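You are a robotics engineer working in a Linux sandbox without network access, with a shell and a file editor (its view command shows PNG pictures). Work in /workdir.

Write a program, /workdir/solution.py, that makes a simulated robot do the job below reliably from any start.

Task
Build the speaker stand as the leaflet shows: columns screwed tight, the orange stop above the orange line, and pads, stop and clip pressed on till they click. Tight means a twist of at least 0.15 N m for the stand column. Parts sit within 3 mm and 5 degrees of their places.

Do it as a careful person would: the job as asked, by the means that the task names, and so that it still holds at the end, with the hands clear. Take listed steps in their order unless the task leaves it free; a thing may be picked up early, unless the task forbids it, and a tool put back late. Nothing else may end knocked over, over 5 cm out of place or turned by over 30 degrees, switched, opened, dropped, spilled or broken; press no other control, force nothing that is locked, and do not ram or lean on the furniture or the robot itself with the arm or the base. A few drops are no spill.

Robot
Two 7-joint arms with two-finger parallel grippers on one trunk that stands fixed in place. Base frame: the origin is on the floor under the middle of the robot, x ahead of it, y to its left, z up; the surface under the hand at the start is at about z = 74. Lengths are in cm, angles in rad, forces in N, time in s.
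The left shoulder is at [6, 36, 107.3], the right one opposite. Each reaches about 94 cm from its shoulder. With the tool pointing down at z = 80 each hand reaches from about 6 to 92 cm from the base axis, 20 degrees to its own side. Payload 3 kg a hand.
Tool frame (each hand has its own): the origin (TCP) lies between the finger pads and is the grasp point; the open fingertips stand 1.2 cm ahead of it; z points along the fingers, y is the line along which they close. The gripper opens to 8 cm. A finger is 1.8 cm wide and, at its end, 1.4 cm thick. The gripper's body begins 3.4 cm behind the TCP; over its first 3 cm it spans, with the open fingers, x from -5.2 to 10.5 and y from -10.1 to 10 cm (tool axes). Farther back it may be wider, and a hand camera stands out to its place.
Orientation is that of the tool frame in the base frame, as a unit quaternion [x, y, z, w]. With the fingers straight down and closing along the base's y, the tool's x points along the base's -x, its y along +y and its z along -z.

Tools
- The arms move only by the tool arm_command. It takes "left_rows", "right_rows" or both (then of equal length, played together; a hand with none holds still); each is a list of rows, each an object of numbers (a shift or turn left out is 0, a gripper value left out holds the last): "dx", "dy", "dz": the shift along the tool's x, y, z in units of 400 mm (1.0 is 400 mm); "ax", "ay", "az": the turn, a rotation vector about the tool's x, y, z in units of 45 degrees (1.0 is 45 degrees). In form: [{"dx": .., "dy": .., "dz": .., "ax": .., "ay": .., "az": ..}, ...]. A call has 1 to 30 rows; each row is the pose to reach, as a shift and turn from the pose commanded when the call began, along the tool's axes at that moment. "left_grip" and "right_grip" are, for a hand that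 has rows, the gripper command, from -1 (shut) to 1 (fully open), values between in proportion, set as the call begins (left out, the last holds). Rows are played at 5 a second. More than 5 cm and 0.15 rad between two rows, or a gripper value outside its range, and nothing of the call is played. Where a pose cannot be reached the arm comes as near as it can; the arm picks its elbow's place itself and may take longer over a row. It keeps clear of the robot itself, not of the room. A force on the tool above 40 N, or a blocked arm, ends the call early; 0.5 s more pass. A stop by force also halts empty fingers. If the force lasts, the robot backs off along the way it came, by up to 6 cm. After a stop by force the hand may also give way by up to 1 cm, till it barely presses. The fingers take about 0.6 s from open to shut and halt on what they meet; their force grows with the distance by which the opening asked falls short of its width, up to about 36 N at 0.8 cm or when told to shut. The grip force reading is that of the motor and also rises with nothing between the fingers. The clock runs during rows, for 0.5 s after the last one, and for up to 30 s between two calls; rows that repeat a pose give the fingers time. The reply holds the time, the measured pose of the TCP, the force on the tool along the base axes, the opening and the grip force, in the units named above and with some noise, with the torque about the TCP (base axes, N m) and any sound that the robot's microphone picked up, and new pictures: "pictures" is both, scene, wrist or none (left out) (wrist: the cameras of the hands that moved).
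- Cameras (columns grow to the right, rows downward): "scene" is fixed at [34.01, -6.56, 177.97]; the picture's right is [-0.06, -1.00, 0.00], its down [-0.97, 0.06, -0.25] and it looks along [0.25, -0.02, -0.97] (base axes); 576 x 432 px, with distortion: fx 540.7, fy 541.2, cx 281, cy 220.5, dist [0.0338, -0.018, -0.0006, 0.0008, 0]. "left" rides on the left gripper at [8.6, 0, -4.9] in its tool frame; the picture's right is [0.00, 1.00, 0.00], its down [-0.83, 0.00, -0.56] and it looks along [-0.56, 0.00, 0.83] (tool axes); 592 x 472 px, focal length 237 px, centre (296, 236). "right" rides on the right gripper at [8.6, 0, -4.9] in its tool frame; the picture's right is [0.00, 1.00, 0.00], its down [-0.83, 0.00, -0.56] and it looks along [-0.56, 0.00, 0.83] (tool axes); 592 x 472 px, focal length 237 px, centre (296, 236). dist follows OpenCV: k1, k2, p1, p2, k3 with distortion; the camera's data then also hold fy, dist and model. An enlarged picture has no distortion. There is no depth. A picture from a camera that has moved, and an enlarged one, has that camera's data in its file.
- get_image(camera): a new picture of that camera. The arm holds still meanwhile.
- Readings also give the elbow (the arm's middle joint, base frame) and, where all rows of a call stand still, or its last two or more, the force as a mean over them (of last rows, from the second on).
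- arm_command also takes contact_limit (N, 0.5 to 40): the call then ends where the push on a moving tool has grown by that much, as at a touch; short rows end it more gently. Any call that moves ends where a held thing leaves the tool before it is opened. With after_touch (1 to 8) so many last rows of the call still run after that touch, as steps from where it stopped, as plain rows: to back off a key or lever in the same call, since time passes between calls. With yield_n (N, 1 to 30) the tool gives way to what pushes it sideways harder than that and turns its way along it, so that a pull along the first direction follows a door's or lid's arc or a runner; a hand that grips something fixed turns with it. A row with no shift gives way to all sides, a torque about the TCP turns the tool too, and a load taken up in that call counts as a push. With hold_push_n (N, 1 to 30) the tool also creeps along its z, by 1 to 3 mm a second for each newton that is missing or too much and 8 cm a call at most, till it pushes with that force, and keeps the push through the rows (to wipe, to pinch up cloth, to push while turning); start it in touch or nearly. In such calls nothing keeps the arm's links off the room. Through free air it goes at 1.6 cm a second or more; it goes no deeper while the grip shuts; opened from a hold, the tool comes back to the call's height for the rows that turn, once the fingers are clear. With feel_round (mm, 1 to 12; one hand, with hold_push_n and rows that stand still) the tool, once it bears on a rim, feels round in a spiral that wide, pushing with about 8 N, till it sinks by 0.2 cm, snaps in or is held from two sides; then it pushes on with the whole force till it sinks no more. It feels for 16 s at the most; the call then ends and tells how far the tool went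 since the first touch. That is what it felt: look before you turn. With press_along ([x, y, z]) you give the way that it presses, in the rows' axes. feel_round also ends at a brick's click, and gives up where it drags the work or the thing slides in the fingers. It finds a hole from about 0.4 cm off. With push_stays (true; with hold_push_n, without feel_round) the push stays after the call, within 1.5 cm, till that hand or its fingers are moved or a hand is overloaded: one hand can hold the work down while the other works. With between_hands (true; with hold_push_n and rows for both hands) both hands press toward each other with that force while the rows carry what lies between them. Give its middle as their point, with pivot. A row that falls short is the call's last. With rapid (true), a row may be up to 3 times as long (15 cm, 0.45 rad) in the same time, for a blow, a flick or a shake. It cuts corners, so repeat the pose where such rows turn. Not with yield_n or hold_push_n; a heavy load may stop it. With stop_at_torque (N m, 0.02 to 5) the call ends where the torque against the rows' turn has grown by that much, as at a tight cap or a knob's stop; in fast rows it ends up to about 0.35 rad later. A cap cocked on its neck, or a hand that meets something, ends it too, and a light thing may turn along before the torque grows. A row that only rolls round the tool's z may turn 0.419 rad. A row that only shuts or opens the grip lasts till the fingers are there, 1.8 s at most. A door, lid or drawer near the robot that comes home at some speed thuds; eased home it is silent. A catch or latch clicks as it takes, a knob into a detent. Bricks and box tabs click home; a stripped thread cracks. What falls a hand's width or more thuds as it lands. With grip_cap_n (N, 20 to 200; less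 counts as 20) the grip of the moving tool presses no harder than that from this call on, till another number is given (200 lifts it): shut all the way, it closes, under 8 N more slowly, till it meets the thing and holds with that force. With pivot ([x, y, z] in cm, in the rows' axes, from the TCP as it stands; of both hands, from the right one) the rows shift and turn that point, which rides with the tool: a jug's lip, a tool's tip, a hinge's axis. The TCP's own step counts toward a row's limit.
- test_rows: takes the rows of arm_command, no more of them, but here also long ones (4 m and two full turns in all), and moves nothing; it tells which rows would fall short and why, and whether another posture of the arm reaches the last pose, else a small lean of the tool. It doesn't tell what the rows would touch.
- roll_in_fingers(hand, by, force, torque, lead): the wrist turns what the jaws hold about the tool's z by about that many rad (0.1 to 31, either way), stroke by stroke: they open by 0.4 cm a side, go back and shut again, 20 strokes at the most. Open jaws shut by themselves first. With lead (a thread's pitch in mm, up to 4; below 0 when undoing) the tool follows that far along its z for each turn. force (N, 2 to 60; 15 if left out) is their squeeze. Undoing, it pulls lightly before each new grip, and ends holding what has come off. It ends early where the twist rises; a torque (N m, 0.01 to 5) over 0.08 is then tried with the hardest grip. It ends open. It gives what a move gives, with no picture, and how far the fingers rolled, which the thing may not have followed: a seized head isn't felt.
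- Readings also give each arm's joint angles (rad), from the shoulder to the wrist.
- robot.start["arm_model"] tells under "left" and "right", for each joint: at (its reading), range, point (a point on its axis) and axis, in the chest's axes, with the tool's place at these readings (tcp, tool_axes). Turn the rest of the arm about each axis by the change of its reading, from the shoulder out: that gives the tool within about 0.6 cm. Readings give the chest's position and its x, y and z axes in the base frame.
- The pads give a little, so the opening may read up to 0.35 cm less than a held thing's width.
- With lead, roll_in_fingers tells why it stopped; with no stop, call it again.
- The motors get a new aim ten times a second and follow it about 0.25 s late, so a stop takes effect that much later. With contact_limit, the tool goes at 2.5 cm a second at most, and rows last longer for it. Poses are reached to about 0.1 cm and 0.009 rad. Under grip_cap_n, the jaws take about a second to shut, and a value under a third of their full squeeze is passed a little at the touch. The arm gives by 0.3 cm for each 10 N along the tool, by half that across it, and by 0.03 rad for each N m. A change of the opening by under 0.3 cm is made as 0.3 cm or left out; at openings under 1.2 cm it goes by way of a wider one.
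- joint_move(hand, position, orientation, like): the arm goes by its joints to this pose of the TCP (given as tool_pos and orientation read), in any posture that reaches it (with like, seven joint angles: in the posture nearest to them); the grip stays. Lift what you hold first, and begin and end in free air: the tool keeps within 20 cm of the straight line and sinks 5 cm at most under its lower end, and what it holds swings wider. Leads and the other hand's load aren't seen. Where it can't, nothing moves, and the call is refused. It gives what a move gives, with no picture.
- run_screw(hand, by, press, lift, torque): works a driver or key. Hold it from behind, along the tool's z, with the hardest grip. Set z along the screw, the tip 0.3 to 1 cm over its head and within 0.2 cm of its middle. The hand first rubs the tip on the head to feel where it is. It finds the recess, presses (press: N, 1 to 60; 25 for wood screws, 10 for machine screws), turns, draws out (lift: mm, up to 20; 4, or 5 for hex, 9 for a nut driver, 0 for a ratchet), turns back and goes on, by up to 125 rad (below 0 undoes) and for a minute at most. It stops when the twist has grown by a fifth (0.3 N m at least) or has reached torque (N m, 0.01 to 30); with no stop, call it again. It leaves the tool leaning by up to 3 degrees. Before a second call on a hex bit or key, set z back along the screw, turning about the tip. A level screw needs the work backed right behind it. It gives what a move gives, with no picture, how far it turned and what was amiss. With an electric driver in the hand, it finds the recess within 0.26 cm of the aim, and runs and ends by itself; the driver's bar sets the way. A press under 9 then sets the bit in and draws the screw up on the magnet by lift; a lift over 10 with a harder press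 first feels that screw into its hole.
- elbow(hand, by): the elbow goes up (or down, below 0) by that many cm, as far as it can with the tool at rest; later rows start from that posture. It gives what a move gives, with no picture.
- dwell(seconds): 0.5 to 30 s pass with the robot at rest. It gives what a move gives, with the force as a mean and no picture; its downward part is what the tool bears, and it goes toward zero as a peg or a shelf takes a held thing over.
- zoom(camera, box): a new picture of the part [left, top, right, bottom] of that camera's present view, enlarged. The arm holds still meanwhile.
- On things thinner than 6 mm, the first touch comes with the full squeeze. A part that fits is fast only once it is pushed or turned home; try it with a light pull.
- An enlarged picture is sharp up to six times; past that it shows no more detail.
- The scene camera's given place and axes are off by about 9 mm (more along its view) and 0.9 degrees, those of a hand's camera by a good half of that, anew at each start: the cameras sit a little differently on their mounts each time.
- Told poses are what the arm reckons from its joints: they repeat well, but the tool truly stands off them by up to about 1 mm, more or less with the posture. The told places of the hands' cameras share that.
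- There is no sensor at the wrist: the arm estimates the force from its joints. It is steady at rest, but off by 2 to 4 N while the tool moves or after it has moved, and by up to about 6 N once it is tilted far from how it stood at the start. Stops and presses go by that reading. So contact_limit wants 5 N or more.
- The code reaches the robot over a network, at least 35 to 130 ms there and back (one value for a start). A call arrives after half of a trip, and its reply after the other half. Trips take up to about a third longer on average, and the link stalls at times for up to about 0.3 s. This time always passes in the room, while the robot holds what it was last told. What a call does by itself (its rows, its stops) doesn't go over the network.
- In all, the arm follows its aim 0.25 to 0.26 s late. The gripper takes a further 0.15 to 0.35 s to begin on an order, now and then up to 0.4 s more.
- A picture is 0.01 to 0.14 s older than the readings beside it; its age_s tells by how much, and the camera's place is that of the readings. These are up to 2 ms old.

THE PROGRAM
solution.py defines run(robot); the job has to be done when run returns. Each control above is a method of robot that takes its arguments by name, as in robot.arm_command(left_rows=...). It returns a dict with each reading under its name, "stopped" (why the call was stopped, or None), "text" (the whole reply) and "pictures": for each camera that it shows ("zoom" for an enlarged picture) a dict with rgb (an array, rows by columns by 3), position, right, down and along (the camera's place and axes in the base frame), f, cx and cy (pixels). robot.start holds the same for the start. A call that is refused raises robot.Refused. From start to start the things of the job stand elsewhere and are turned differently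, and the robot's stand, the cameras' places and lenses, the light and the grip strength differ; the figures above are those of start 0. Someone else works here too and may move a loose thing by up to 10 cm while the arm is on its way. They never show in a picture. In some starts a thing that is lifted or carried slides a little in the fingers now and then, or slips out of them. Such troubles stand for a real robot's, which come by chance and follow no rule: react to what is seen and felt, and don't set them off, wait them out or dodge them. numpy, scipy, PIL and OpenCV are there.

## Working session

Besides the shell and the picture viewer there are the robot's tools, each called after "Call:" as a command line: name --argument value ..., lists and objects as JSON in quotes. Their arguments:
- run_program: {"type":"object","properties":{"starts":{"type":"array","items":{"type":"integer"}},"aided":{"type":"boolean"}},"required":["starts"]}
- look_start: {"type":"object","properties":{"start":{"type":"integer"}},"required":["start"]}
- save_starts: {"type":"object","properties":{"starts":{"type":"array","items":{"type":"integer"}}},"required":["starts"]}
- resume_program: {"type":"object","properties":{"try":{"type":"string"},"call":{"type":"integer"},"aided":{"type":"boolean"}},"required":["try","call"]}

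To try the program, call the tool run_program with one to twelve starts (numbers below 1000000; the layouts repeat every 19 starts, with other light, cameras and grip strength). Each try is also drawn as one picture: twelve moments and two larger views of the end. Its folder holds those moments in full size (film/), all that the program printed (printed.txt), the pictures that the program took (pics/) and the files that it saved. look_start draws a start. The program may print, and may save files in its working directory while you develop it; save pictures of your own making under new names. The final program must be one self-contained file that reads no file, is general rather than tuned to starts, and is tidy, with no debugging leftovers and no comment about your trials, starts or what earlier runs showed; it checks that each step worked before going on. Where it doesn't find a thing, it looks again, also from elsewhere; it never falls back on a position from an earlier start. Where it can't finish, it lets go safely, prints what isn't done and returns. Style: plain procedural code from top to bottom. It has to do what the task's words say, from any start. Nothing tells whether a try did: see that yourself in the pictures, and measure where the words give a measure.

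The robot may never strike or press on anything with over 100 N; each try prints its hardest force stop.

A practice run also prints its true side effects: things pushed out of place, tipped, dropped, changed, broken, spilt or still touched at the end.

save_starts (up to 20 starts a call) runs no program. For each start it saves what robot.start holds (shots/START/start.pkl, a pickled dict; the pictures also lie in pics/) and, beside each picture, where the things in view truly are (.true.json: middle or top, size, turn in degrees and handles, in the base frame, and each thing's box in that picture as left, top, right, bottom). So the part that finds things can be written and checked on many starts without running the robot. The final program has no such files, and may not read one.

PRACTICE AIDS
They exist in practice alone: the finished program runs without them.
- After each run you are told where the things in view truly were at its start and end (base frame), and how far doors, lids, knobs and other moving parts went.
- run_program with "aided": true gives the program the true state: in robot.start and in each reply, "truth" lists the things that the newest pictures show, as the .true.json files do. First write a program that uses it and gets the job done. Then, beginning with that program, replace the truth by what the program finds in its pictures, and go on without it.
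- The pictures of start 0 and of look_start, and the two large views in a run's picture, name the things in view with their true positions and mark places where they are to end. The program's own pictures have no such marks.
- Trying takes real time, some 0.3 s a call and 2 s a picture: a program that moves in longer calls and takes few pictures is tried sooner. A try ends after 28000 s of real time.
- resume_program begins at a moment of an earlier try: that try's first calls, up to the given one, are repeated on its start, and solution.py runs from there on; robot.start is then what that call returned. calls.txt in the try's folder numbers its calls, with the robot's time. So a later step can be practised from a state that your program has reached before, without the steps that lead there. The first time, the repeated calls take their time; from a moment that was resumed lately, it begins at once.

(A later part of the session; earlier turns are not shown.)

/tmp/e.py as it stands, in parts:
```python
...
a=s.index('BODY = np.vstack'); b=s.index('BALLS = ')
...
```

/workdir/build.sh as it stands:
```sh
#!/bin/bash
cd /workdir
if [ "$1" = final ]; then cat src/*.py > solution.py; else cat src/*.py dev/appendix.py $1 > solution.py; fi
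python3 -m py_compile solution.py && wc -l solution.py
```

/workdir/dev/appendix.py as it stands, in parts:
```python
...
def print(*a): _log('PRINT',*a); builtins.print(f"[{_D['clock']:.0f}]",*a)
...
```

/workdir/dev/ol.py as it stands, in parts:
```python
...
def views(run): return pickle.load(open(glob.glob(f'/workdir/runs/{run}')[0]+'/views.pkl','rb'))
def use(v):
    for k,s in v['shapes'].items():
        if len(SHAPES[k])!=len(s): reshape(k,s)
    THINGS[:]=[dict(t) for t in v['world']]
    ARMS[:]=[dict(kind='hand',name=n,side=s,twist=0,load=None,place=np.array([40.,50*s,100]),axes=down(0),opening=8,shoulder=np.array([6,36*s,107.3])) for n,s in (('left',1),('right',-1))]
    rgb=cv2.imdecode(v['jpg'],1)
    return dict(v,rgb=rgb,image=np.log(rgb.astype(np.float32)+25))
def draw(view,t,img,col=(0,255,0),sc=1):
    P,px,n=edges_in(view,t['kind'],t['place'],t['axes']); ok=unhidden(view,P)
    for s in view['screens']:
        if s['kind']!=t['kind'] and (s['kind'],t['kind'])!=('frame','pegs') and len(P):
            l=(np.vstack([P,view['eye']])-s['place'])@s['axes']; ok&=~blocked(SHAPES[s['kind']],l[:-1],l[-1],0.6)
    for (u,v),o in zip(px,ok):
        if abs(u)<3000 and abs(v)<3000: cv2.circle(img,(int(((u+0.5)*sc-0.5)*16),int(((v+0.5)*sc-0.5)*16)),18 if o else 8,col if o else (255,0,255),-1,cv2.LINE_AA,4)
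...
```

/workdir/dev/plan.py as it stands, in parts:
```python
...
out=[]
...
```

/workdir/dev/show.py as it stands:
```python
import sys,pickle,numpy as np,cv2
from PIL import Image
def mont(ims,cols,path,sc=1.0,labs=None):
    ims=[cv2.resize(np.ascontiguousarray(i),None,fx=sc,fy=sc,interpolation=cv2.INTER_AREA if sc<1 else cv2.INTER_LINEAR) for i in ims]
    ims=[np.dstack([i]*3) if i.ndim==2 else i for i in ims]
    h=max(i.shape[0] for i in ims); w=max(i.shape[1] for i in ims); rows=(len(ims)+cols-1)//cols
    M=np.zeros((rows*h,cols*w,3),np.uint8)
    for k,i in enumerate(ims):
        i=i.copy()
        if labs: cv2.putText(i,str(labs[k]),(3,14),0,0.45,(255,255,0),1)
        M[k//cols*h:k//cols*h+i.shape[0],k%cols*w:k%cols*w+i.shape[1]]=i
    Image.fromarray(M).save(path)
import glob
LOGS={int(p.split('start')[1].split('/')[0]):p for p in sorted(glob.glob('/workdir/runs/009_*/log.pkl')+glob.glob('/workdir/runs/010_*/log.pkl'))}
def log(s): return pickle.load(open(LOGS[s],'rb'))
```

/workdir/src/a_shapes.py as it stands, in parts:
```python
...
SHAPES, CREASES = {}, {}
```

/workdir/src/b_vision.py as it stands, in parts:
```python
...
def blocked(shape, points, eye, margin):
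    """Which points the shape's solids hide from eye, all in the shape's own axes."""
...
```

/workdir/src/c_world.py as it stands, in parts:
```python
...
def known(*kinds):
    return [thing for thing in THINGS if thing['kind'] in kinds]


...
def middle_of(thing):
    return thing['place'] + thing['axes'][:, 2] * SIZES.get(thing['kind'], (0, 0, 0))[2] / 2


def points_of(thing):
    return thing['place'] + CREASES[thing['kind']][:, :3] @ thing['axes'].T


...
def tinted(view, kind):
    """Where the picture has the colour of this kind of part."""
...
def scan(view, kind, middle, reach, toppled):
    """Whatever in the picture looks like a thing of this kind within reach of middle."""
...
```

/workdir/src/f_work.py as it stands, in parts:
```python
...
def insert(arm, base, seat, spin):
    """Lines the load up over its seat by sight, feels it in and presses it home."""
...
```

Call:
run_program --starts '[108,105,0,3,7,9]' --aided true

```text
start 108: the program ran to its end; ended at 623 s after 304 calls; force stops 0; side effects: none; picture: runs/028_start108/film.png
truly, at the start (base frame, cm): stand base plate middle [59.6, -18.9, 75.1], turned 89.0 degrees; top frame middle [56.4, -52.4, 76.3], turned 166.0 degrees; damper ring middle [62.9, 20.3, 75.1], turned -90.0 degrees; damper ring middle [62.9, 14.3, 75.1], turned -90.0 degrees; damper ring middle [62.9, 8.3, 75.1], turned -90.0 degrees; damper ring middle [62.9, 2.3, 75.1], turned -90.0 degrees; stand column middle [72.4, 20.3, 79.6], turned -90.0 degrees; cork pad middle [53.9, 20.3, 75.1], turned -90.0 degrees; stand column middle [72.4, 14.3, 79.6], turned -90.0 degrees; cork pad middle [53.9, 14.3, 75.1], turned -90.0 degrees; stand column middle [72.4, 8.3, 79.6], turned -90.0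 degrees; cork pad middle [53.9, 8.3, 75.1], turned -90.0 degrees; stand column middle [72.4, 2.3, 79.6], turned -90.0 degrees; cork pad middle [53.9, 2.3, 75.1], turned -90.0 degrees; front stop middle [74.7, -38.5, 75.7], turned -87.0 degrees; cable clip middle [76.6, -47.9, 75.2], turned 146.0 degrees
truly, at the end (base frame, cm): stand base plate middle [59.6, -18.9, 75.1], turned 89.0 degrees; top frame middle [56.4, -52.4, 76.3], turned 166.0 degrees; damper ring middle [62.9, 20.3, 75.1], turned -90.0 degrees; damper ring middle [62.9, 14.3, 75.1], turned -90.0 degrees; damper ring middle [62.9, 8.3, 75.1], turned -90.0 degrees; damper ring middle [62.9, 2.3, 75.1], turned -90.0 degrees; stand column middle [72.4, 20.3, 79.6], turned -90.0 degrees; cork pad middle [53.9, 20.3, 75.1], turned -90.0 degrees; stand column middle [72.4, 14.3, 79.6], turned -90.0 degrees; cork pad middle [53.9, 14.3, 75.1], turned -90.0 degrees; stand column middle [72.4, 8.3, 79.6], turned -90.0 degrees; cork pad middle [53.9, 8.3, 75.1], turned -90.0 degrees; stand column middle [72.4, 2.3, 79.6], turned -90.0 degrees; cork pad middle [53.9, 2.3, 75.1], turned -90.0 degrees; front stop middle [74.7, -38.5, 75.7], turned -87.0 degrees; cable clip middle [53.8, -16.1, 76.8], turned -77.0 degrees
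dropping clip 0
[281] Trying again: the clip slipped out of the fingers.
[323] Trying again: the right hand did not get to its place.
[347] Trying again: the right hand did not get to its place.
[382] Trying again: the left hand did not get to its place.
[411] Trying again: the right hand did not get to its place.
[432] Trying again: the right hand did not get to its place.
[454] Trying again: the right hand did not get to its place.
[485] Trying again: the left hand did not get to its place.
[515] Trying again: the right hand did not get to its place.
[530] Trying again: the clip is not where it was.
[571] Trying again: the clip is not where it was.
[616] Trying again: the left hand did not get to its place.
[616] Stopped because the clip would not go home. Not done: clip, column, column, column, column, ring, ring, ring, ring, frame, pad, pad, pad, pad, stop.

start 105: the program ran to its end; ended at 1241 s after 522 calls; force stops 0; side effects: none; picture: runs/028_start105/film.png
truly, at the start (base frame, cm): stand base plate middle [57.1, -15.8, 75.1], turned -86.0 degrees; top frame middle [50.0, -45.8, 76.5], turned -90.0 degrees; damper ring middle [52.2, 20.9, 75.1], turned -90.0 degrees; damper ring middle [52.3, 14.9, 75.1], turned -90.0 degrees; damper ring middle [52.3, 8.9, 75.1], turned -90.0 degrees; damper ring middle [52.3, 2.9, 75.1], turned -90.0 degrees; stand column middle [61.7, 21.0, 79.6], turned -90.0 degrees; cork pad middle [43.2, 20.9, 75.1], turned -90.0 degrees; stand column middle [61.8, 15.0, 79.6], turned -90.0 degrees; cork pad middle [43.3, 14.9, 75.1], turned -90.0 degrees; stand column middle [61.8, 9.0, 79.6], turned -90.0 degrees; cork pad middle [43.3, 8.9, 75.1], turned -90.0 degrees; stand column middle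 [61.8, 3.0, 79.6], turned -90.0 degrees; cork pad middle [43.3, 2.9, 75.1], turned -90.0 degrees; front stop middle [64.7, -40.9, 75.7], turned -90.0 degrees; cable clip middle [62.6, -51.1, 75.2], turned -125.0 degrees
truly, at the end (base frame, cm): stand base plate middle [57.0, -15.8, 75.1], turned -86.0 degrees; top frame middle [52.4, -33.5, 76.1], turned -85.0 degrees; damper ring middle [62.2, -22.3, 83.1], turned -101.0 degrees; damper ring middle [52.6, -22.9, 83.1], turned -101.0 degrees; damper ring middle [61.3, -8.8, 83.1], turned -117.0 degrees; damper ring middle [51.9, -9.4, 83.1], turned -87.0 degrees; stand column middle [51.8, -9.4, 79.7], turned -140.0 degrees; cork pad middle [43.2, 20.9, 75.1], turned -90.0 degrees; stand column middle [61.4, -8.8, 79.7], turned -118.0 degrees; cork pad middle [43.3, 14.9, 75.1], turned -90.0 degrees; stand column middle [52.7, -22.9, 79.7], turned -81.0 degrees; cork pad middle [43.3, 8.9, 75.1], turned -90.0 degrees; stand column middle [62.3, -22.2, 79.7], turned -94.0 degrees; cork pad middle [43.3, 2.9, 75.1], turned -90.0 degrees; front stop middle [64.7, -40.9, 75.7], turned -90.0 degrees; cable clip middle [65.2, -15.3, 76.8], turned 94.0 degrees
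dropping clip 0
[208] Trying again: the clip slipped out of the fingers.
[322] Trying again: the clip is not where it was.
dropping column 0
[395] Trying again: the column slipped out of the fingers.
dropping ring 2
[1120] Trying again: the ring slipped out of the fingers.
dropping frame 0
[1227] Trying again: the frame slipped out of the fingers.
[1234] Trying again: no way to take the frame.
[1234] Trying again: no way to take the frame.
[1234] Trying again: no way to take the frame.
[1234] Trying again: no way to take the frame.
[1234] Trying again: no way to take the frame.
[1234] Trying again: no way to take the frame.
[1234] Trying again: no way to take the frame.
[1234] Trying again: no way to take the frame.
[1234] Trying again: no way to take the frame.
[1234] Trying again: no way to take the frame.
[1234] Trying again: no way to take the frame.
[1234] Trying again: no way to take the frame.
[1234] Trying again: no way to take the frame.
[1234] Stopped because the frame would not go home. Not done: frame, pad, pad, pad, pad, stop.

start 0: the program ran to its end; ended at 868 s after 319 calls; force stops 0; side effects: none; picture: runs/028_start0/film.png
truly, at the start (base frame, cm): stand base plate middle [70.7, -11.6, 75.1], turned 70.0 degrees; top frame middle [66.0, -39.5, 76.5], turned -90.0 degrees; damper ring middle [67.1, 25.5, 75.1], turned -87.0 degrees; damper ring middle [67.4, 19.5, 75.1], turned -87.0 degrees; damper ring middle [67.7, 13.5, 75.1], turned -87.0 degrees; damper ring middle [68.0, 7.5, 75.1], turned -87.0 degrees; stand column middle [76.6, 25.9, 79.6], turned -87.0 degrees; cork pad middle [58.2, 25.1, 75.1], turned -87.0 degrees; stand column middle [76.9, 19.9, 79.6], turned -87.0 degrees; cork pad middle [58.4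, 19.1, 75.1], turned -87.0 degrees; stand column middle [77.2, 13.9, 79.6], turned -87.0 degrees; cork pad middle [58.7, 13.1, 75.1], turned -87.0 degrees; stand column middle [77.5, 8.0, 79.6], turned -87.0 degrees; cork pad middle [59.0, 7.1, 75.1], turned -87.0 degrees; front stop middle [80.7, -34.5, 75.7], turned -90.0 degrees; cable clip middle [76.2, -50.6, 75.2], turned 80.0 degrees
truly, at the end (base frame, cm): stand base plate middle [70.7, -11.6, 75.1], turned 70.0 degrees; top frame middle [66.0, -39.5, 76.5], turned -90.0 degrees; damper ring middle [67.1, 25.5, 75.1], turned -87.0 degrees; damper ring middle [67.4, 19.5, 75.1], turned -87.0 degrees; damper ring middle [67.7, 13.5, 75.1], turned -87.0 degrees; damper ring middle [68.0, 7.5, 75.1], turned -87.0 degrees; stand column middle [77.5, -6.9, 79.7], turned -60.0 degrees; cork pad middle [58.2, 25.1, 75.1], turned -87.0 degrees; stand column middle [63.8, -16.2, 79.7], turned -105.0 degrees; cork pad middle [58.4, 19.1, 75.1], turned -87.0 degrees; stand column middle [72.8, -19.6, 79.7], turned -57.0 degrees; cork pad middle [58.7, 13.1, 75.1], turned -87.0 degrees; stand column middle [75.1, -15.3, 76.6], turned 179.0 degrees; cork pad middle [59.0, 7.1, 75.1], turned -87.0 degrees; front stop middle [80.7, -34.5, 75.7], turned -90.0 degrees; cable clip middle [63.0, -8.7, 76.8], turned 69.0 degrees
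dropping clip 0
[271] Trying again: the clip slipped out of the fingers.
dropping column 0
[347] Trying again: the column slipped out of the fingers.
[860] Trying again: no way to take the column.
[863] Trying again: no way to take the column.
[863] Trying again: no way to take the column.
[863] Trying again: no way to take the column.
[863] Trying again: no way to take the column.
[863] Trying again: no way to take the column.
[863] Trying again: no way to take the column.
[863] Trying again: no way to take the column.
[863] Trying again: no way to take the column.
[863] Trying again: no way to take the column.
[863] Trying again: no way to take the column.
[863] Trying again: no way to take the column.
[863] Trying again: no way to take the column.
[863] Trying again: no way to take the column.
[863] Stopped because the column would not go home. Not done: column, ring, ring, ring, ring, frame, pad, pad, pad, pad, stop.

start 3: the program ran to its end; ended at 801 s after 295 calls; force stops 0; side effects: none; picture: runs/028_start3/film.png
truly, at the start (base frame, cm): stand base plate middle [62.9, -2.1, 75.1], turned 67.0 degrees; top frame middle [59.4, -31.3, 76.4], turned 142.0 degrees; damper ring middle [65.3, 35.4, 75.1], turned -90.0 degrees; damper ring middle [65.3, 29.4, 75.1], turned -90.0 degrees; damper ring middle [65.2, 23.4, 75.1], turned -90.0 degrees; damper ring middle [65.2, 17.4, 75.1], turned -90.0 degrees; stand column middle [74.8, 35.4, 79.6], turned -90.0 degrees; cork pad middle [56.3, 35.5, 75.1], turned -90.0 degrees; stand column middle [74.8, 29.4, 79.6], turned -90.0 degrees; cork pad middle [56.3, 29.5, 75.1], turned -90.0 degrees; stand column middle [74.7, 23.4, 79.6], turned -90.0 degrees; cork pad middle [56.2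, 23.5, 75.1], turned -90.0 degrees; stand column middle [74.7, 17.4, 79.6], turned -90.0 degrees; cork pad middle [56.2, 17.5, 75.1], turned -90.0 degrees; front stop middle [76.2, -24.2, 75.7], turned -90.0 degrees; cable clip middle [75.1, -35.9, 75.2], turned 47.0 degrees
truly, at the end (base frame, cm): stand base plate middle [62.9, -2.2, 75.1], turned 67.0 degrees; top frame middle [59.4, -31.3, 76.4], turned 142.0 degrees; damper ring middle [65.3, 35.4, 75.1], turned -90.0 degrees; damper ring middle [65.3, 29.4, 75.1], turned -90.0 degrees; damper ring middle [65.2, 23.4, 75.1], turned -90.0 degrees; damper ring middle [65.2, 17.4, 75.1], turned -90.0 degrees; stand column middle [69.9, 2.2, 79.7], turned -111.0 degrees; cork pad middle [56.3, 35.5, 75.1], turned -90.0 degrees; stand column middle [71.2, 9.9, 79.2], turned -98.0 degrees; cork pad middle [56.3, 29.5, 75.1], turned -90.0 degrees; stand column middle [55.8, -6.5, 79.7], turned -109.0 degrees; cork pad middle [56.2, 23.5, 75.1], turned -90.0 degrees; stand column middle [64.7, -10.3, 79.7], turned -111.0 degrees; cork pad middle [56.2, 17.5, 75.1], turned -90.0 degrees; front stop middle [76.2, -24.2, 75.7], turned -90.0 degrees; cable clip middle [55.3, 1.0, 76.8], turned 68.0 degrees
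dropping clip 0
[224] Trying again: the clip slipped out of the fingers.
dropping column 1
[469] Trying again: the column slipped out of the fingers.
[789] Trying again: no way to take the column.
[792] Trying again: no way to take the column.
[792] Trying again: no way to take the column.
[792] Trying again: no way to take the column.
[792] Trying again: no way to take the column.
[792] Trying again: no way to take the column.
[792] Trying again: no way to take the column.
[792] Trying again: no way to take the column.
[792] Trying again: no way to take the column.
[792] Trying again: no way to take the column.
[792] Trying again: no way to take the column.
[792] Trying again: no way to take the column.
[792] Trying again: no way to take the column.
[792] Trying again: no way to take the column.
[792] Stopped because the column would not go home. Not done: column, ring, ring, ring, ring, frame, pad, pad, pad, pad, stop.

start 7: the program ran to its end; ended at 815 s after 302 calls; force stops 0; side effects: none; picture: runs/028_start7/film.png
truly, at the start (base frame, cm): stand base plate middle [56.3, -12.4, 75.1], turned 72.0 degrees; top frame middle [51.0, -39.5, 76.5], turned -90.0 degrees; damper ring middle [51.7, 25.4, 75.1], turned -88.0 degrees; damper ring middle [51.9, 19.4, 75.1], turned -88.0 degrees; damper ring middle [52.1, 13.4, 75.1], turned -88.0 degrees; damper ring middle [52.3, 7.4, 75.1], turned -88.0 degrees; stand column middle [61.2, 25.7, 79.6], turned -88.0 degrees; cork pad middle [42.8, 25.1, 75.1], turned -88.0 degrees; stand column middle [61.4, 19.7, 79.6], turned -88.0 degrees; cork pad middle [42.9, 19.1, 75.1], turned -88.0 degrees; stand column middle [61.6, 13.7, 79.6], turned -88.0 degrees; cork pad middle [43.1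, 13.1, 75.1], turned -88.0 degrees; stand column middle [61.8, 7.7, 79.6], turned -88.0 degrees; cork pad middle [43.3, 7.1, 75.1], turned -88.0 degrees; front stop middle [65.7, -34.5, 75.7], turned -90.0 degrees; cable clip middle [67.5, -43.8, 75.2], turned -12.0 degrees
truly, at the end (base frame, cm): stand base plate middle [56.2, -12.5, 75.1], turned 71.0 degrees; top frame middle [51.0, -39.5, 76.5], turned -90.0 degrees; damper ring middle [51.7, 25.4, 75.1], turned -88.0 degrees; damper ring middle [51.9, 19.4, 75.1], turned -88.0 degrees; damper ring middle [52.1, 13.4, 75.1], turned -88.0 degrees; damper ring middle [52.3, 7.4, 75.1], turned -88.0 degrees; stand column middle [62.9, -7.7, 79.7], turned -102.0 degrees; cork pad middle [42.8, 25.1, 75.1], turned -88.0 degrees; stand column middle [49.5, -17.4, 79.7], turned -100.0 degrees; cork pad middle [42.9, 19.1, 75.1], turned -88.0 degrees; stand column middle [65.6, -2.9, 75.5], turned 27.0 degrees; cork pad middle [43.1, 13.1, 75.1], turned -88.0 degrees; stand column middle [58.6, -20.5, 79.7], turned -85.0 degrees; cork pad middle [43.3, 7.1, 75.1], turned -88.0 degrees; front stop middle [65.7, -34.5, 75.7], turned -90.0 degrees; cable clip middle [48.5, -9.9, 76.8], turned 72.0 degrees
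dropping clip 0
[270] Trying again: the clip slipped out of the fingers.
dropping column 1
[484] Trying again: the column slipped out of the fingers.
[803] Trying again: no way to take the column.
[806] Trying again: no way to take the column.
[806] Trying again: no way to take the column.
[806] Trying again: no way to take the column.
[806] Trying again: no way to take the column.
[806] Trying again: no way to take the column.
[806] Trying again: no way to take the column.
[806] Trying again: no way to take the column.
[806] Trying again: no way to take the column.
[806] Trying again: no way to take the column.
[806] Trying again: no way to take the column.
[806] Trying again: no way to take the column.
[806] Trying again: no way to take the column.
[806] Trying again: no way to take the column.
[806] Stopped because the column would not go home. Not done: column, ring, ring, ring, ring, frame, pad, pad, pad, pad, stop.

start 9: the program ran to its end; ended at 1388 s after 679 calls; force stops 0; side effects: none; picture: runs/028_start9/film.png
truly, at the start (base frame, cm): stand base plate middle [70.3, -19.7, 75.1], turned -85.0 degrees; top frame middle [60.8, -52.8, 76.4], turned -97.0 degrees; damper ring middle [67.0, 19.2, 75.1], turned -91.0 degrees; damper ring middle [66.9, 13.2, 75.1], turned -91.0 degrees; damper ring middle [66.7, 7.2, 75.1], turned -91.0 degrees; damper ring middle [66.6, 1.2, 75.1], turned -91.0 degrees; stand column middle [76.5, 19.0, 79.6], turned -91.0 degrees; cork pad middle [58.0, 19.4, 75.1], turned -91.0 degrees; stand column middle [76.4, 13.0, 79.6], turned -91.0 degrees; cork pad middle [57.9, 13.4, 75.1], turned -91.0 degrees; stand column middle [76.2, 7.0, 79.6], turned -91.0 degrees; cork pad middle [57.7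, 7.4, 75.1], turned -91.0 degrees; stand column middle [76.1, 1.0, 79.6], turned -91.0 degrees; cork pad middle [57.6, 1.4, 75.1], turned -91.0 degrees; front stop middle [79.8, -40.7, 75.7], turned -92.0 degrees; cable clip middle [79.5, -51.7, 75.8], turned -92.0 degrees
truly, at the end (base frame, cm): stand base plate middle [70.2, -19.6, 75.1], turned -85.0 degrees; top frame middle [70.2, -19.7, 84.5], turned -85.0 degrees; damper ring middle [64.9, -13.3, 83.1], turned 94.0 degrees; damper ring middle [74.4, -12.5, 83.1], turned -117.0 degrees; damper ring middle [66.0, -26.7, 83.1], turned -131.0 degrees; damper ring middle [75.5, -26.0, 83.1], turned -117.0 degrees; stand column middle [74.5, -12.5, 79.7], turned -70.0 degrees; cork pad middle [61.4, -13.7, 85.1], turned 155.0 degrees; stand column middle [64.9, -13.3, 79.7], turned -85.0 degrees; cork pad middle [62.5, -27.1, 85.1], turned -131.0 degrees; stand column middle [66.0, -26.8, 79.7], turned -69.0 degrees; cork pad middle [77.9, -12.2, 85.1], turned -101.0 degrees; stand column middle [75.5, -26.0, 79.7], turned -95.0 degrees; cork pad middle [79.1, -25.7, 85.1], turned -86.0 degrees; front stop middle [72.4, -34.8, 75.7], turned -105.0 degrees; cable clip middle [78.4, -19.0, 76.8], turned -86.0 degrees
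dropping clip 0
[158] Trying again: the clip slipped out of the fingers.
dropping column 0
[292] Trying again: the column slipped out of the fingers.
dropping ring 3
[1036] Trying again: the ring slipped out of the fingers.
dropping frame 0
[1101] Trying again: the frame slipped out of the fingers.
dropping pad 3
dropping stop 0
[1365] Trying again: the stop slipped out of the fingers.
[1373] Trying again: no way to take the stop.
[1373] Trying again: no way to take the stop.
[1373] Trying again: no way to take the stop.
[1373] Trying again: no way to take the stop.
[1373] Trying again: no way to take the stop.
[1373] Trying again: no way to take the stop.
[1373] Trying again: no way to take the stop.
[1373] Trying again: no way to take the stop.
[1373] Trying again: no way to take the stop.
[1373] Trying again: no way to take the stop.
[1373] Trying again: no way to take the stop.
[1373] Trying again: no way to take the stop.
[1373] Trying again: no way to take the stop.
[1373] Stopped because the stop would not go home. Not done: stop.
```

```bash
cd /workdir; grep -c . /tmp/p1; grep "FAILED\|!" /tmp/p1 | cut -c1-200; for s in 0 3 7; do echo == $s; grep -v "#[0-9]*       \." runs/028_start$s/out.txt | grep -A7 "SABOTAGE column" | cut -c1-330; grep -v "#[0-9]*       \." runs/028_start$s/out.txt | grep -B4 -m1 "no way" | cut -c1-330; done
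```

```text
114
== 0
 343.8 #174 SABOTAGE column 0 0.61 [3.8, -2.8, 4.0]
 347.0 #176 PRINT Trying again: the column slipped out of the fingers.
 355.6 #182   scan column v37 n=62 0.56 [86.8, -19.3, 75.2] err [12.08, -6.02, -5.27] tilt 89.9/0 | 0.53 [86.8, -9.9, 75.2] err [12.09, -5.2, -5.24] tilt 89.8/0 | 0.51 [87.0, 4.6, 75.2] err [9.74, -5.05, -4.43] tilt 90.3/0 | 0.51 [84.1, 4.3, 75.2] err [6.95, -5.31, -4.41] tilt 90.0/0 | 0.46 [86.5, -13.4, 75.2] err [11.5, -8.64, 
 355.6 #182    see column v38 share 0.43 moved [-0.58, -0.26, -0.87] err [-0.63, -0.35, 2.25] tilt 1.3/0
 355.6 #182   plan take the column 6.3 right [77.4, 13.7, 75.4] yaw 30 tilt -0.52 -> yaw 55 tilt -0.52 w 2.4
 382.5 #186    see column v39 share 0.65 moved [-0.19, 0.15, 0.03] err [-0.02, -0.05, 0.04] tilt 0.1/0
 383.5 #188    see column v40 share 0.66 moved [-0.02, -0.02, 0.03] err [-0.02, -0.06, 0.07] tilt 0.2/0
 389.6 #193    held column v41 shares [0.78, 0.75, 0.79, 0.38] moved [-0.05, 0.04, 0.02] offset [3.02, 0.05, 6.32] err [-0.02, -0.05, -0.0] tilt 1.0/1
 859.5 #315    seat column [0.09, -0.05, -0.15] tilt 0.1 
 859.5 #315    seat column [0.09, -0.05, -0.15] tilt 0.1 
 859.5 #315 DONE column
 859.5 #315 MOUNT column [68.5, -3.6, 75.4] real 1137 cpu 140
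 859.5 #315 PRINT Trying again: no way to take the column.
== 3
 466.1 #204 SABOTAGE column 1 0.72 [14.3, -3.1, 3.9]
 469.2 #206 PRINT Trying again: the column slipped out of the fingers.
 476.4 #211   scan column v46 n=57 0.65 [74.7, 23.4, 75.3] err [0.02, 0.01, -0.0] tilt 0.5/0 | 0.65 [83.8, 2.5, 75.2] err [12.59, -11.69, -3.99] tilt 89.9/0 | 0.45 [78.8, 20.4, 75.2] err [4.04, -7.23, -4.4] tilt 90.0/0 | 0.42 [58.0, 15.0, 75.6] err [-17.42, 5.2, -3.61] tilt 90.0/0 | 0.39 [72.4, 14.5, 75.6] err [5.44, 4.93, -3.59
 476.4 #211    see column v47 share 0.28 moved [-0.95, 0.37, -0.39] err [-0.95, 0.43, 3.83] tilt 0.3/0
 476.4 #211   plan take the column 0.0 left [74.8, 35.4, 75.3] yaw -45 tilt -0.00 -> yaw -68 tilt -0.00 w 2.4
 503.3 #215    see column v48 share 0.69 moved [0.02, -0.0, -0.07] err [-0.03, 0.01, -0.07] tilt 0.3/0
 504.3 #217    see column v49 share 0.68 moved [0.01, -0.01, -0.01] err [-0.02, 0.0, -0.07] tilt 0.4/0
 510.5 #222    held column v50 shares [0.7, 0.59, 0.61, 0.47] moved [0.07, -0.05, -0.12] offset [0.08, -0.06, 6.69] err [0.02, 0.07, -0.02] tilt 1.2/1
 789.0 #290    seat column [-0.03, 0.05, -0.07] tilt 0.2 
 789.0 #290    seat column [-0.03, 0.05, -0.07] tilt 0.2 
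 789.0 #290 DONE column
 789.0 #290 MOUNT column [61.0, 6.0, 75.3] real 943 cpu 111
 789.0 #290 PRINT Trying again: no way to take the column.
== 7
 480.9 #208 SABOTAGE column 1 0.51 [16.5, -1.0, 3.9]
 483.8 #210 PRINT Trying again: the column slipped out of the fingers.
 490.5 #215   scan column v46 n=74 0.63 [72.6, 8.4, 75.2] err [7.37, 7.11, -0.3] tilt 90.0/86 | 0.61 [72.1, 13.6, 75.2] err [6.87, 12.31, -0.31] tilt 90.0/86 | 0.60 [72.8, 6.8, 75.2] err [7.54, 5.43, -0.33] tilt 90.1/86 | 0.59 [71.9, 16.0, 75.2] err [10.83, -7.98, -4.43] tilt 90.1/0 | 0.58 [73.6, -2.7, 75.2] err [7.61, 4.47, -0.
 490.5 #215    see column v47 share 0.27 moved [-0.8, 0.38, 0.18] err [-4.29, 5.99, 8.18] tilt 0.5/86
 490.5 #215   plan take the column 0.0 left [61.2, 25.8, 75.4] yaw -60 tilt -0.00 -> yaw -78 tilt -0.00 w 2.4
 521.8 #219    see column v48 share 0.73 moved [-0.0, -0.17, -0.03] err [-0.01, -0.09, -0.0] tilt 0.2/0
 522.6 #221    see column v49 share 0.75 moved [0.03, 0.01, -0.0] err [0.01, -0.07, -0.01] tilt 0.3/0
 528.3 #226    held column v50 shares [0.74, 0.62, 0.65, 0.52] moved [0.07, -0.05, -0.09] offset [0.13, 0.01, 6.65] err [-0.12, -0.14, 0.05] tilt 1.1/1
 803.0 #297    seat column [0.01, 0.1, -0.14] tilt 0.2 
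 803.0 #297    seat column [0.01, 0.1, -0.14] tilt 0.2 
 803.0 #297 DONE column
 803.0 #297 MOUNT column [53.7, -4.6, 75.4] real 1067 cpu 149
 803.0 #297 PRINT Trying again: no way to take the column.
```

```bash
cd /workdir; awk '$1>275 && $1<385' runs/028_start108/out.txt | cut -c1-210 | head -60
```

```text
 275.4 #128       . r 1  [56.87, -15.07, 81.22] yaw 75 tilt 0.00 F [-0.9, 1.7, -1.1] o 2.59 
 278.2 #129       . r 11  [55.45, -15.98, 81.28] yaw -1 tilt 0.00 F [0.4, -0.4, -1.1] o 2.59 
 278.2 #129 SABOTAGE clip 0 0.25 [2.6, 4.2, 3.8]
 279.4 #130       . r 1 {'grip_cap_n': 200, 'right_grip': 1.0} [55.47, -15.99, 81.29] yaw -1 tilt 0.00 F [0.6, -0.5, -1.2] o 7.94 
 280.8 #131       . r 1 {'grip_cap_n': 200, 'right_grip': -1.0} [55.47, -15.98, 81.29] yaw -1 tilt 0.00 F [0.5, -0.4, -1.3] o 0.0 
 280.8 #131 PRINT Trying again: the clip slipped out of the fingers.
 282.4 #132       . r 5  [55.5, -16.01, 87.24] yaw -1 tilt 0.00 F [0.1, -0.1, -1.5] o 0.0 
 284.3 #133       . r 5  [55.47, -16.05, 102.23] yaw -1 tilt 0.00 F [1.8, -0.6, -1.2] o 0.0 
 285.9 #134       . r 5  [53.95, -17.2, 102.16] yaw 22 tilt 0.15 F [0.8, 0.0, 0.6] o 0.0 
 287.3 #135       . r 1 {'grip_cap_n': 200, 'right_grip': 1.0} [53.95, -17.2, 102.16] yaw 22 tilt 0.15 F [0.8, 0.0, 0.7] o 7.98 
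 287.3 #136   scan clip v24 n=55 0.59 [53.4, -16.5, 76.7] err [-0.46, -0.41, -0.12] dyaw -3.3 tilt 90.0/0 | 0.48 [57.7, -16.2, 76.7] err [1.03, -0.28, -0.13] dyaw 0.6 tilt 90.0/0 | 0.48 [43.9, -21.7, 75.3] err 
 287.3 #136    see clip v25 share 0.45 moved [-1.13, -0.35, -0.24] err [-0.89, -0.42, 3.52] dyaw -4.0 tilt 0.2/0
 287.3 #136   plan take the clip 6.9 right [53.4, -16.5, 76.7] yaw 5 tilt 0.78 -> yaw 45 tilt -0.53 w 1.6
 311.8 #137       . r 8  [55.6, -16.36, 102.22] yaw 5 tilt 0.78 F [-0.1, -1.5, -4.1] o 7.98 
 313.8 #138       . r 7  [55.6, -16.28, 83.52] yaw 5 tilt 0.79 F [1.0, -1.8, -2.7] o 7.98 
 315.2 #139       . r 1 {'grip_cap_n': 200, 'right_grip': -0.32499999999999996} [55.59, -16.3, 83.5] yaw 5 tilt 0.79 F [1.3, -1.1, -2.9] o 2.69 
 315.2 #140    see clip v26 share 0.48 moved [1.18, 0.16, 0.02] err [0.72, -0.38, -0.1] dyaw -8.1 tilt 90.0/0
 316.2 #141       . r 1  [56.85, -16.28, 83.49] yaw -1 tilt 0.78 F [1.4, -0.4, -3.6] o 2.69 
 316.2 #142    see clip v27 share 0.55 moved [-0.03, 0.94, 0.01] err [0.69, 0.59, -0.09] dyaw -1.4 tilt 90.0/0
 317.1 #143       . r 1  [56.77, -15.46, 83.47] yaw 1 tilt 0.79 F [1.3, -1.1, -3.8] o 2.69 
 317.1 #144    see clip v28 share 0.55 moved [0.02, 0.04, 0.01] err [0.71, 0.6, -0.08] dyaw 32.0 tilt 90.1/0
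 318.0 #145       . r 1  [56.9, -15.42, 80.91] yaw -0 tilt 0.78 F [1.0, -1.8, -3.9] o 2.69 
 320.2 #146       . r 12 {'contact_limit': 10} [56.79, -15.42, 79.19] yaw -1 tilt 0.79 F [0.2, -1.1, -2.8] o 2.69 ['the force on the tool changed by as much as was asked']
 321.5 #147       . r 6 {'contact_limit': 10} [56.89, -15.4, 79.03] yaw -1 tilt 0.79 F [1.9, -0.3, -2.1] o 2.69 ['the force on the tool changed by as much as was asked']
 322.8 #148       . r 6 {'contact_limit': 10} [56.84, -15.46, 78.89] yaw -1 tilt 0.79 F [3.1, 0.0, -1.8] o 2.69 ['the force on the tool changed by as much as was asked']
 322.8 #148 PRINT Trying again: the right hand did not get to its place.
 324.0 #149       . r 1 {'grip_cap_n': 200, 'right_grip': -0.05249999999999999} [56.83, -15.46, 78.88] yaw -1 tilt 0.79 F [2.9, -0.1, -1.9] o 3.78 
 325.6 #150       . r 5  [56.76, -15.45, 84.88] yaw -1 tilt 0.79 F [1.1, 0.1, -3.8] o 3.78 
 325.6 #150   plan take the clip 7.7 right [54.6, -15.4, 76.7] yaw 179 tilt -0.53 -> yaw 75 tilt 0.79 w 1.6
 332.5 #151       . r 23  [56.66, -15.39, 84.91] yaw 118 tilt -0.08 F [-0.3, 0.0, 0.6] o 3.78 
 335.5 #152       . r 12  [56.53, -15.42, 84.9] yaw 179 tilt -0.52 F [1.4, -2.3, -3.2] o 3.78 
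 336.3 #153       . r 1  [56.59, -15.4, 83.65] yaw 179 tilt -0.53 F [1.3, -2.0, -3.0] o 3.78 
 337.5 #154       . r 1 {'grip_cap_n': 200, 'right_grip': -0.32499999999999996} [56.59, -15.39, 83.68] yaw 179 tilt -0.53 F [1.5, -1.7, -2.8] o 2.69 
 337.5 #155    see clip v29 share 0.51 moved [-0.76, 0.07, -0.02] err [0.25, 0.61, -0.1] dyaw 13.0 tilt 90.0/0
 338.4 #156       . r 1  [55.82, -15.44, 83.64] yaw 177 tilt -0.52 F [1.0, 0.1, -1.8] o 2.69 
 338.4 #157    see clip v30 share 0.48 moved [-0.08, -1.13, 0.03] err [0.17, -0.38, -0.07] dyaw 8.9 tilt 90.0/0
 339.4 #158       . r 1  [55.71, -16.34, 83.76] yaw -178 tilt -0.52 F [-0.2, 0.0, -2.2] o 2.69 
 339.4 #159    see clip v31 share 0.46 moved [0.01, 1.17, -0.04] err [0.18, 0.62, -0.11] dyaw -6.4 tilt 90.0/0
 340.3 #160       . r 1  [55.73, -15.38, 83.64] yaw 175 tilt -0.53 F [0.2, -0.7, -2.6] o 2.69 
 340.3 #161    see clip v32 share 0.47 moved [0.0, -1.14, 0.04] err [0.18, -0.38, -0.08] dyaw 15.4 tilt 90.1/0
 341.2 #162       . r 1  [55.78, -16.44, 83.68] yaw -179 tilt -0.52 F [2.9, -1.0, -1.4] o 2.69 
 341.2 #163    see clip v33 share 0.46 moved [0.06, 0.08, -0.01] err [0.24, -0.33, -0.08] dyaw -0.6 tilt 90.0/0
 342.1 #164       . r 1  [55.73, -16.26, 80.98] yaw -179 tilt -0.53 F [0.2, -2.4, -2.0] o 2.69 
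 344.4 #165       . r 12 {'contact_limit': 10} [55.88, -16.32, 79.55] yaw -180 tilt -0.52 F [1.9, -0.5, -2.6] o 2.69 ['the force on the tool changed by as much as was asked']
 345.7 #166       . r 7 {'contact_limit': 10} [55.81, -16.37, 79.53] yaw -180 tilt -0.52 F [2.0, -1.0, -1.6] o 2.69 ['the force on the tool changed by as much as was asked']
 347.1 #167       . r 7 {'contact_limit': 10} [55.85, -16.33, 79.48] yaw -179 tilt -0.52 F [1.3, -1.0, 1.6] o 2.69 ['the force on the tool changed by as much as was asked']
 347.1 #167 PRINT Trying again: the right hand did not get to its place.
 348.3 #168       . r 1 {'grip_cap_n': 200, 'right_grip': -0.05249999999999999} [55.76, -16.34, 79.45] yaw -179 tilt -0.52 F [0.9, -1.3, -2.5] o 3.78 
 349.9 #169       . r 5  [55.74, -16.28, 85.4] yaw -179 tilt -0.53 F [2.0, 0.0, -1.9] o 3.78 
 349.9 #169   plan take the clip 14.3 left [53.8, -16.3, 76.7] yaw -180 tilt -0.26 -> yaw -180 tilt 1.05 w 1.6
 353.3 #170       . r 5  [55.7, -16.16, 100.08] yaw -179 tilt -0.53 F [0.3, -2.1, -3.2] o 3.78 
 358.5 #171       . r 23  [43.16, -43.04, 100.03] yaw 37 tilt -0.11 F [0.6, -0.1, -0.9] o 3.78 
 360.3 #172       . r 6  [39.98, -50.02, 100.02] yaw 0 tilt 0.00 F [-0.8, -1.0, -0.3] o 3.78 
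 362.4 #173       . r 0 {'position': [40.0, -50.0, 100.0], 'orientation': [0, 1, 0, 0], 'like': [-0.4, -0.5, 0, 2.7, 0, 0.9, -0.4]} [40.03, -50.03, 99.99] yaw 0 tilt -0.00 F [1.4, -0.6, -1.9] o 3.78 
 367.6 #174       . l 23  [53.24, -6.51, 100.04] yaw -153 tilt -0.22 F [-1.4, 2.1, 0.2] o 8.01 
 369.2 #175       . l 4  [55.71, -16.32, 100.07] yaw -179 tilt -0.26 F [-1.5, 0.8, 0.1] o 8.01 
 371.0 #176       . l 6  [55.7, -16.39, 84.32] yaw -180 tilt -0.26 F [-0.7, 1.2, 0.4] o 8.01 
 373.0 #177       . l 1 {'grip_cap_n': 200, 'left_grip': -0.32499999999999996} [55.69, -16.36, 84.27] yaw -180 tilt -0.26 F [-1.3, 1.8, 0.4] o 2.69 
 373.0 #178    see clip v34 share 0.49 moved [-0.53, -0.03, 0.03] err [-0.09, -0.44, -0.04] dyaw -21.2 tilt 89.8/0
 373.9 #179       . l 1  [55.07, -16.34, 84.34] yaw -179 tilt -0.26 F [-0.7, 1.5, 0.3] o 2.69 
```

```bash
cd /workdir; ./build.sh final; cat > /tmp/s.py <<'E'
import sys; sys.path.insert(0,'/workdir/dev')
from ol import *
ims=[]
for r,i in (('028_start0',37),('028_start3',46),('028_start7',46),('028_start108',26),('028_start105',-1),('028_start9',-1)):
    V=views(r)
    if i<0: i=max(j for j,v in enumerate(V) if v['tag']=='scan')
    v=use(V[i]); im=v['rgb'].copy()
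    for t in v['things'][:1]: draw(v,t,im)
    print(r,i,[(np.round(t['place'],1).tolist(),round(t['share'] or 0,2)) for t in v['things'][:3]]); ims.append(im)
mont(ims,3,'/workdir/pics/a.png',0.85)
E
python3 /tmp/s.py
```

```text
1218 solution.py
028_start0 37 [([86.8, -19.3, 75.2], np.float64(0.56)), ([86.8, -9.9, 75.2], np.float64(0.53)), ([87.0, 4.6, 75.2], np.float64(0.51))]
028_start3 46 [([74.7, 23.4, 75.3], np.float64(0.65)), ([83.8, 2.5, 75.2], np.float64(0.65)), ([78.8, 20.4, 75.2], np.float64(0.45))]
028_start7 46 [([72.6, 8.4, 75.2], np.float64(0.63)), ([72.1, 13.6, 75.2], np.float64(0.61)), ([72.8, 6.8, 75.2], np.float64(0.6))]
028_start108 26 [([54.6, -16.4, 76.7], np.float64(0.48)), ([53.4, -16.5, 76.7], np.float64(0.59))]
028_start105 144 [([52.6, -33.6, 75.4], np.float64(0.76)), ([55.3, -38.4, 83.9], np.float64(0.29))]
028_start9 184 [([73.9, -35.3, 75.1], np.float64(0.85)), ([73.3, -37.0, 75.1], np.float64(0.54))]
```

View /workdir/pics/a.png

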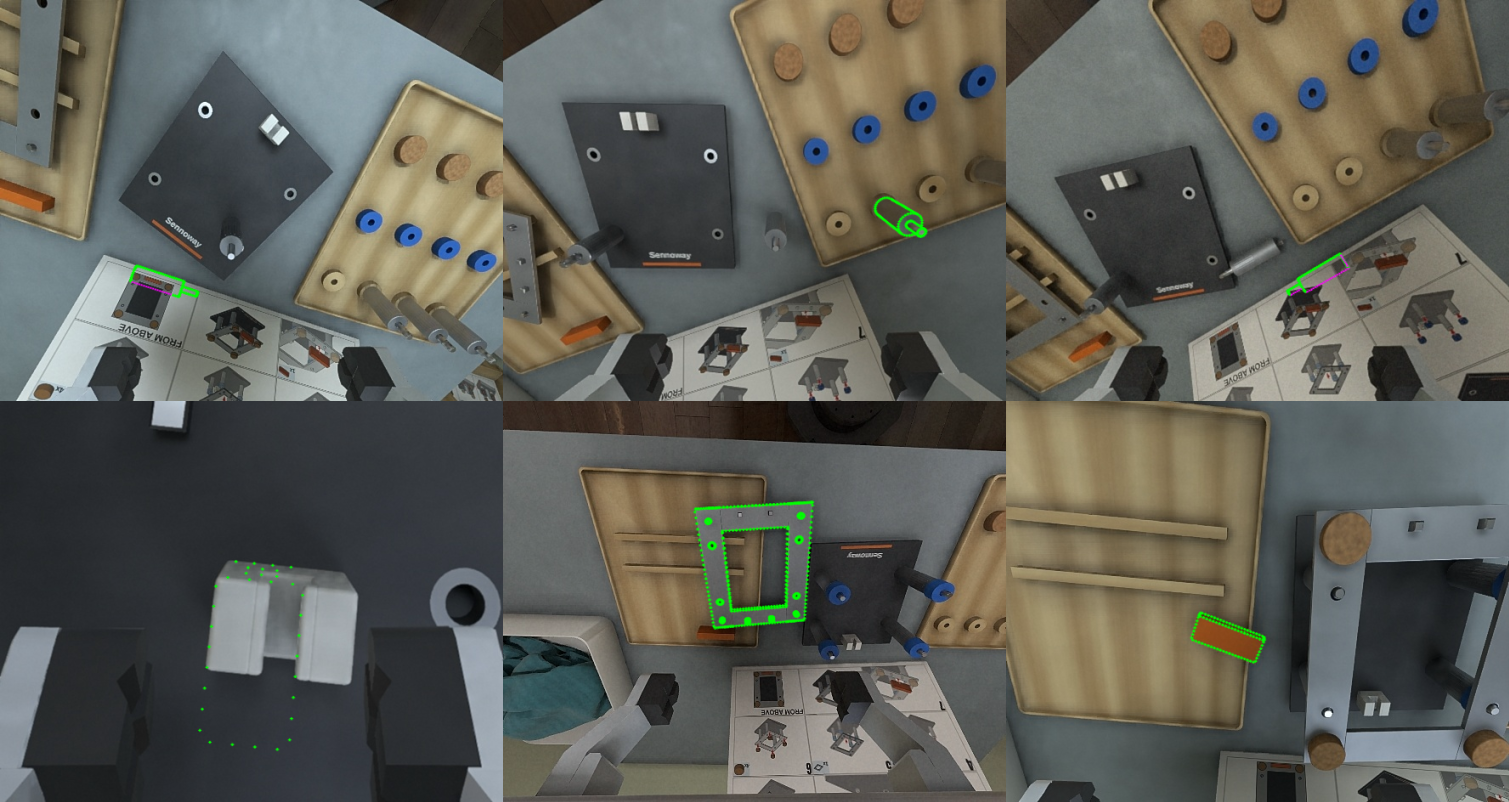

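```bash
cd /workdir; cat > /tmp/s.py <<'E'
import sys; sys.path.insert(0,'/workdir/dev')
from ol import *
for r,i in (('028_start0',37),('028_start3',46),('028_start7',46)):
    V=views(r); v=use(V[i]); kind,middle,reach,top=V[i]['args']
    print(r,np.round(middle,1),[(x['centre'],x['tilt']) for x in v['truth'] if x['name']=='stand column'],'leaflet seen',known('leaflet')[0]['seen'])
    col=tinted(v,kind); L=known('leaflet')[0]
    _d=distinctness
    import ol; ol.distinctness=lambda *a:1
    t=time.time(); F=ol.scan(v,kind,middle,reach,True); ol.distinctness=_d; out=[]
    for f in sorted(F,key=lambda f:-f['share']):
        if all(np.linalg.norm(middle_of(f)-middle_of(o))>1.5 for o in out):
            out.append(f); l=(np.vstack([points_of(f),v['eye']])-L['place'])@L['axes']
            e=min(np.linalg.norm(f['place']+f['axes'][:,2]*4.25-x['centre']) for x in v['truth'] if x['name']=='stand column')
            if len(out)<13 or e<2.5: print('  ',len(out),np.round(f['place'],1),round(f['axes'][2,2]),f"{f['share']:.2f} d {_d(v,f,col):.2f} hid {blocked(SHAPES['leaflet'],l[:-1],l[-1],0).mean():.2f}",f'TRUE {e:.1f}' if e<2.5 else '')
    print(time.time()-t)
E
python3 /tmp/s.py
```

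```text
028_start0 [74.7 -9.1 75. ] [([76.6, 25.9, 79.6], 0), ([76.9, 19.9, 79.6], 0), ([77.2, 13.9, 79.6], 0), ([74.7, -9.0, 80.5], 0)] leaflet seen True
   1 [74.8 -9.1 76.4] 1 0.70 d 0.00 hid 0.00 TRUE 0.2
   2 [87.8 -6.4 75.2] 0 0.61 d 0.41 hid 0.83 
   3 [ 59.8 -16.5  76.6] 0 0.57 d 0.71 hid 0.00 
   4 [80.9 -9.7 75.2] 0 0.57 d 0.31 hid 0.00 
   5 [87.7 -9.6 75.2] 0 0.57 d 0.33 hid 0.80 
   6 [ 86.8 -19.3  75.2] 0 0.57 d 1.00 hid 0.48 
   7 [86.8 -9.9 75.2] 0 0.55 d 1.00 hid 0.59 
   8 [65.4 -0.7 75.2] 0 0.54 d 0.60 hid 0.00 
   9 [ 75.4 -22.3  76.6] 0 0.54 d 0.50 hid 0.00 
   10 [87.9 -3.2 75.2] 0 0.51 d 0.76 hid 0.53 
   11 [87.   4.6 75.2] 0 0.51 d 1.00 hid 0.17 
   12 [84.1  4.3 75.2] 0 0.51 d 1.00 hid 0.00 
21.251832246780396
028_start3 [71.2 10.  75. ] [([74.8, 35.4, 79.6], 0), ([71.2, 9.9, 79.2], 0), ([74.7, 23.4, 79.6], 0), ([64.7, -10.2, 79.7], 0)] leaflet seen True
   1 [74.1  2.5 75.2] 0 0.68 d 0.53 hid 0.00 
   2 [83.8  2.5 75.2] 0 0.67 d 0.98 hid 0.85 
   3 [74.7 23.4 75.3] 1 0.64 d 1.00 hid 0.00 TRUE 0.0
   4 [71.1  9.9 75. ] 1 0.61 d 0.65 hid 0.00 TRUE 0.1
   5 [73.5  3.  76.5] 0 0.50 d 0.54 hid 0.00 
   6 [58.3  9.5 76.5] 0 0.50 d 0.74 hid 0.00 
   7 [78.7 13.7 75.2] 0 0.47 d 0.76 hid 0.00 
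   8 [71.9 16.6 75.4] 1 0.44 d 0.25 hid 0.00 
   9 [58.  15.  75.6] 0 0.42 d 0.99 hid 0.00 
   10 [72.5 14.6 75.2] 0 0.41 d 1.00 hid 0.00 
   11 [55.4  3.  76.6] 0 0.39 d 0.51 hid 0.00 
   12 [56.8  8.9 76.5] 0 0.39 d 0.21 hid 0.00 
20.990336418151855
028_start7 [62.1  2.7 75. ] [([61.2, 25.7, 79.6], 0), ([61.4, 19.7, 79.6], 0), ([65.6, -2.9, 75.5], 86), ([58.7, -20.5, 79.7], 0)] leaflet seen True
   1 [72.6  8.4 75.2] 0 0.65 d 1.00 hid 0.78 
   2 [73.6 -3.2 75.2] 0 0.64 d 0.57 hid 0.79 
   3 [72.1 13.6 75.2] 0 0.63 d 1.00 hid 0.78 
   4 [67.4 -6.8 75.2] 0 0.62 d 0.74 hid 0.00 
   5 [73.4 -0.3 75.2] 0 0.60 d 1.00 hid 0.78 
   6 [71.9 16.  75.2] 0 0.60 d 1.00 hid 0.78 
   7 [73.6 -2.7 75.2] 0 0.59 d 1.00 hid 0.79 
   8 [61.3 19.7 75.4] 1 0.55 d 1.00 hid 0.00 TRUE 0.1
   9 [66.7 -6.2 76.5] 0 0.53 d 0.70 hid 0.00 
   10 [65.6  1.4 75.3] 0 0.53 d 1.00 hid 0.00 TRUE 0.2
   11 [48.9 -7.  75. ] 1 0.53 d 0.45 hid 0.00 
   12 [59.9  7.7 75.4] 1 0.51 d 0.02 hid 0.00 
   16 [65.  -8.1 75.2] 0 0.46 d 0.97 hid 0.00 TRUE 1.2
   17 [67.  -8.1 75.2] 0 0.45 d 0.70 hid 0.00 TRUE 1.5
23.97712254524231
```

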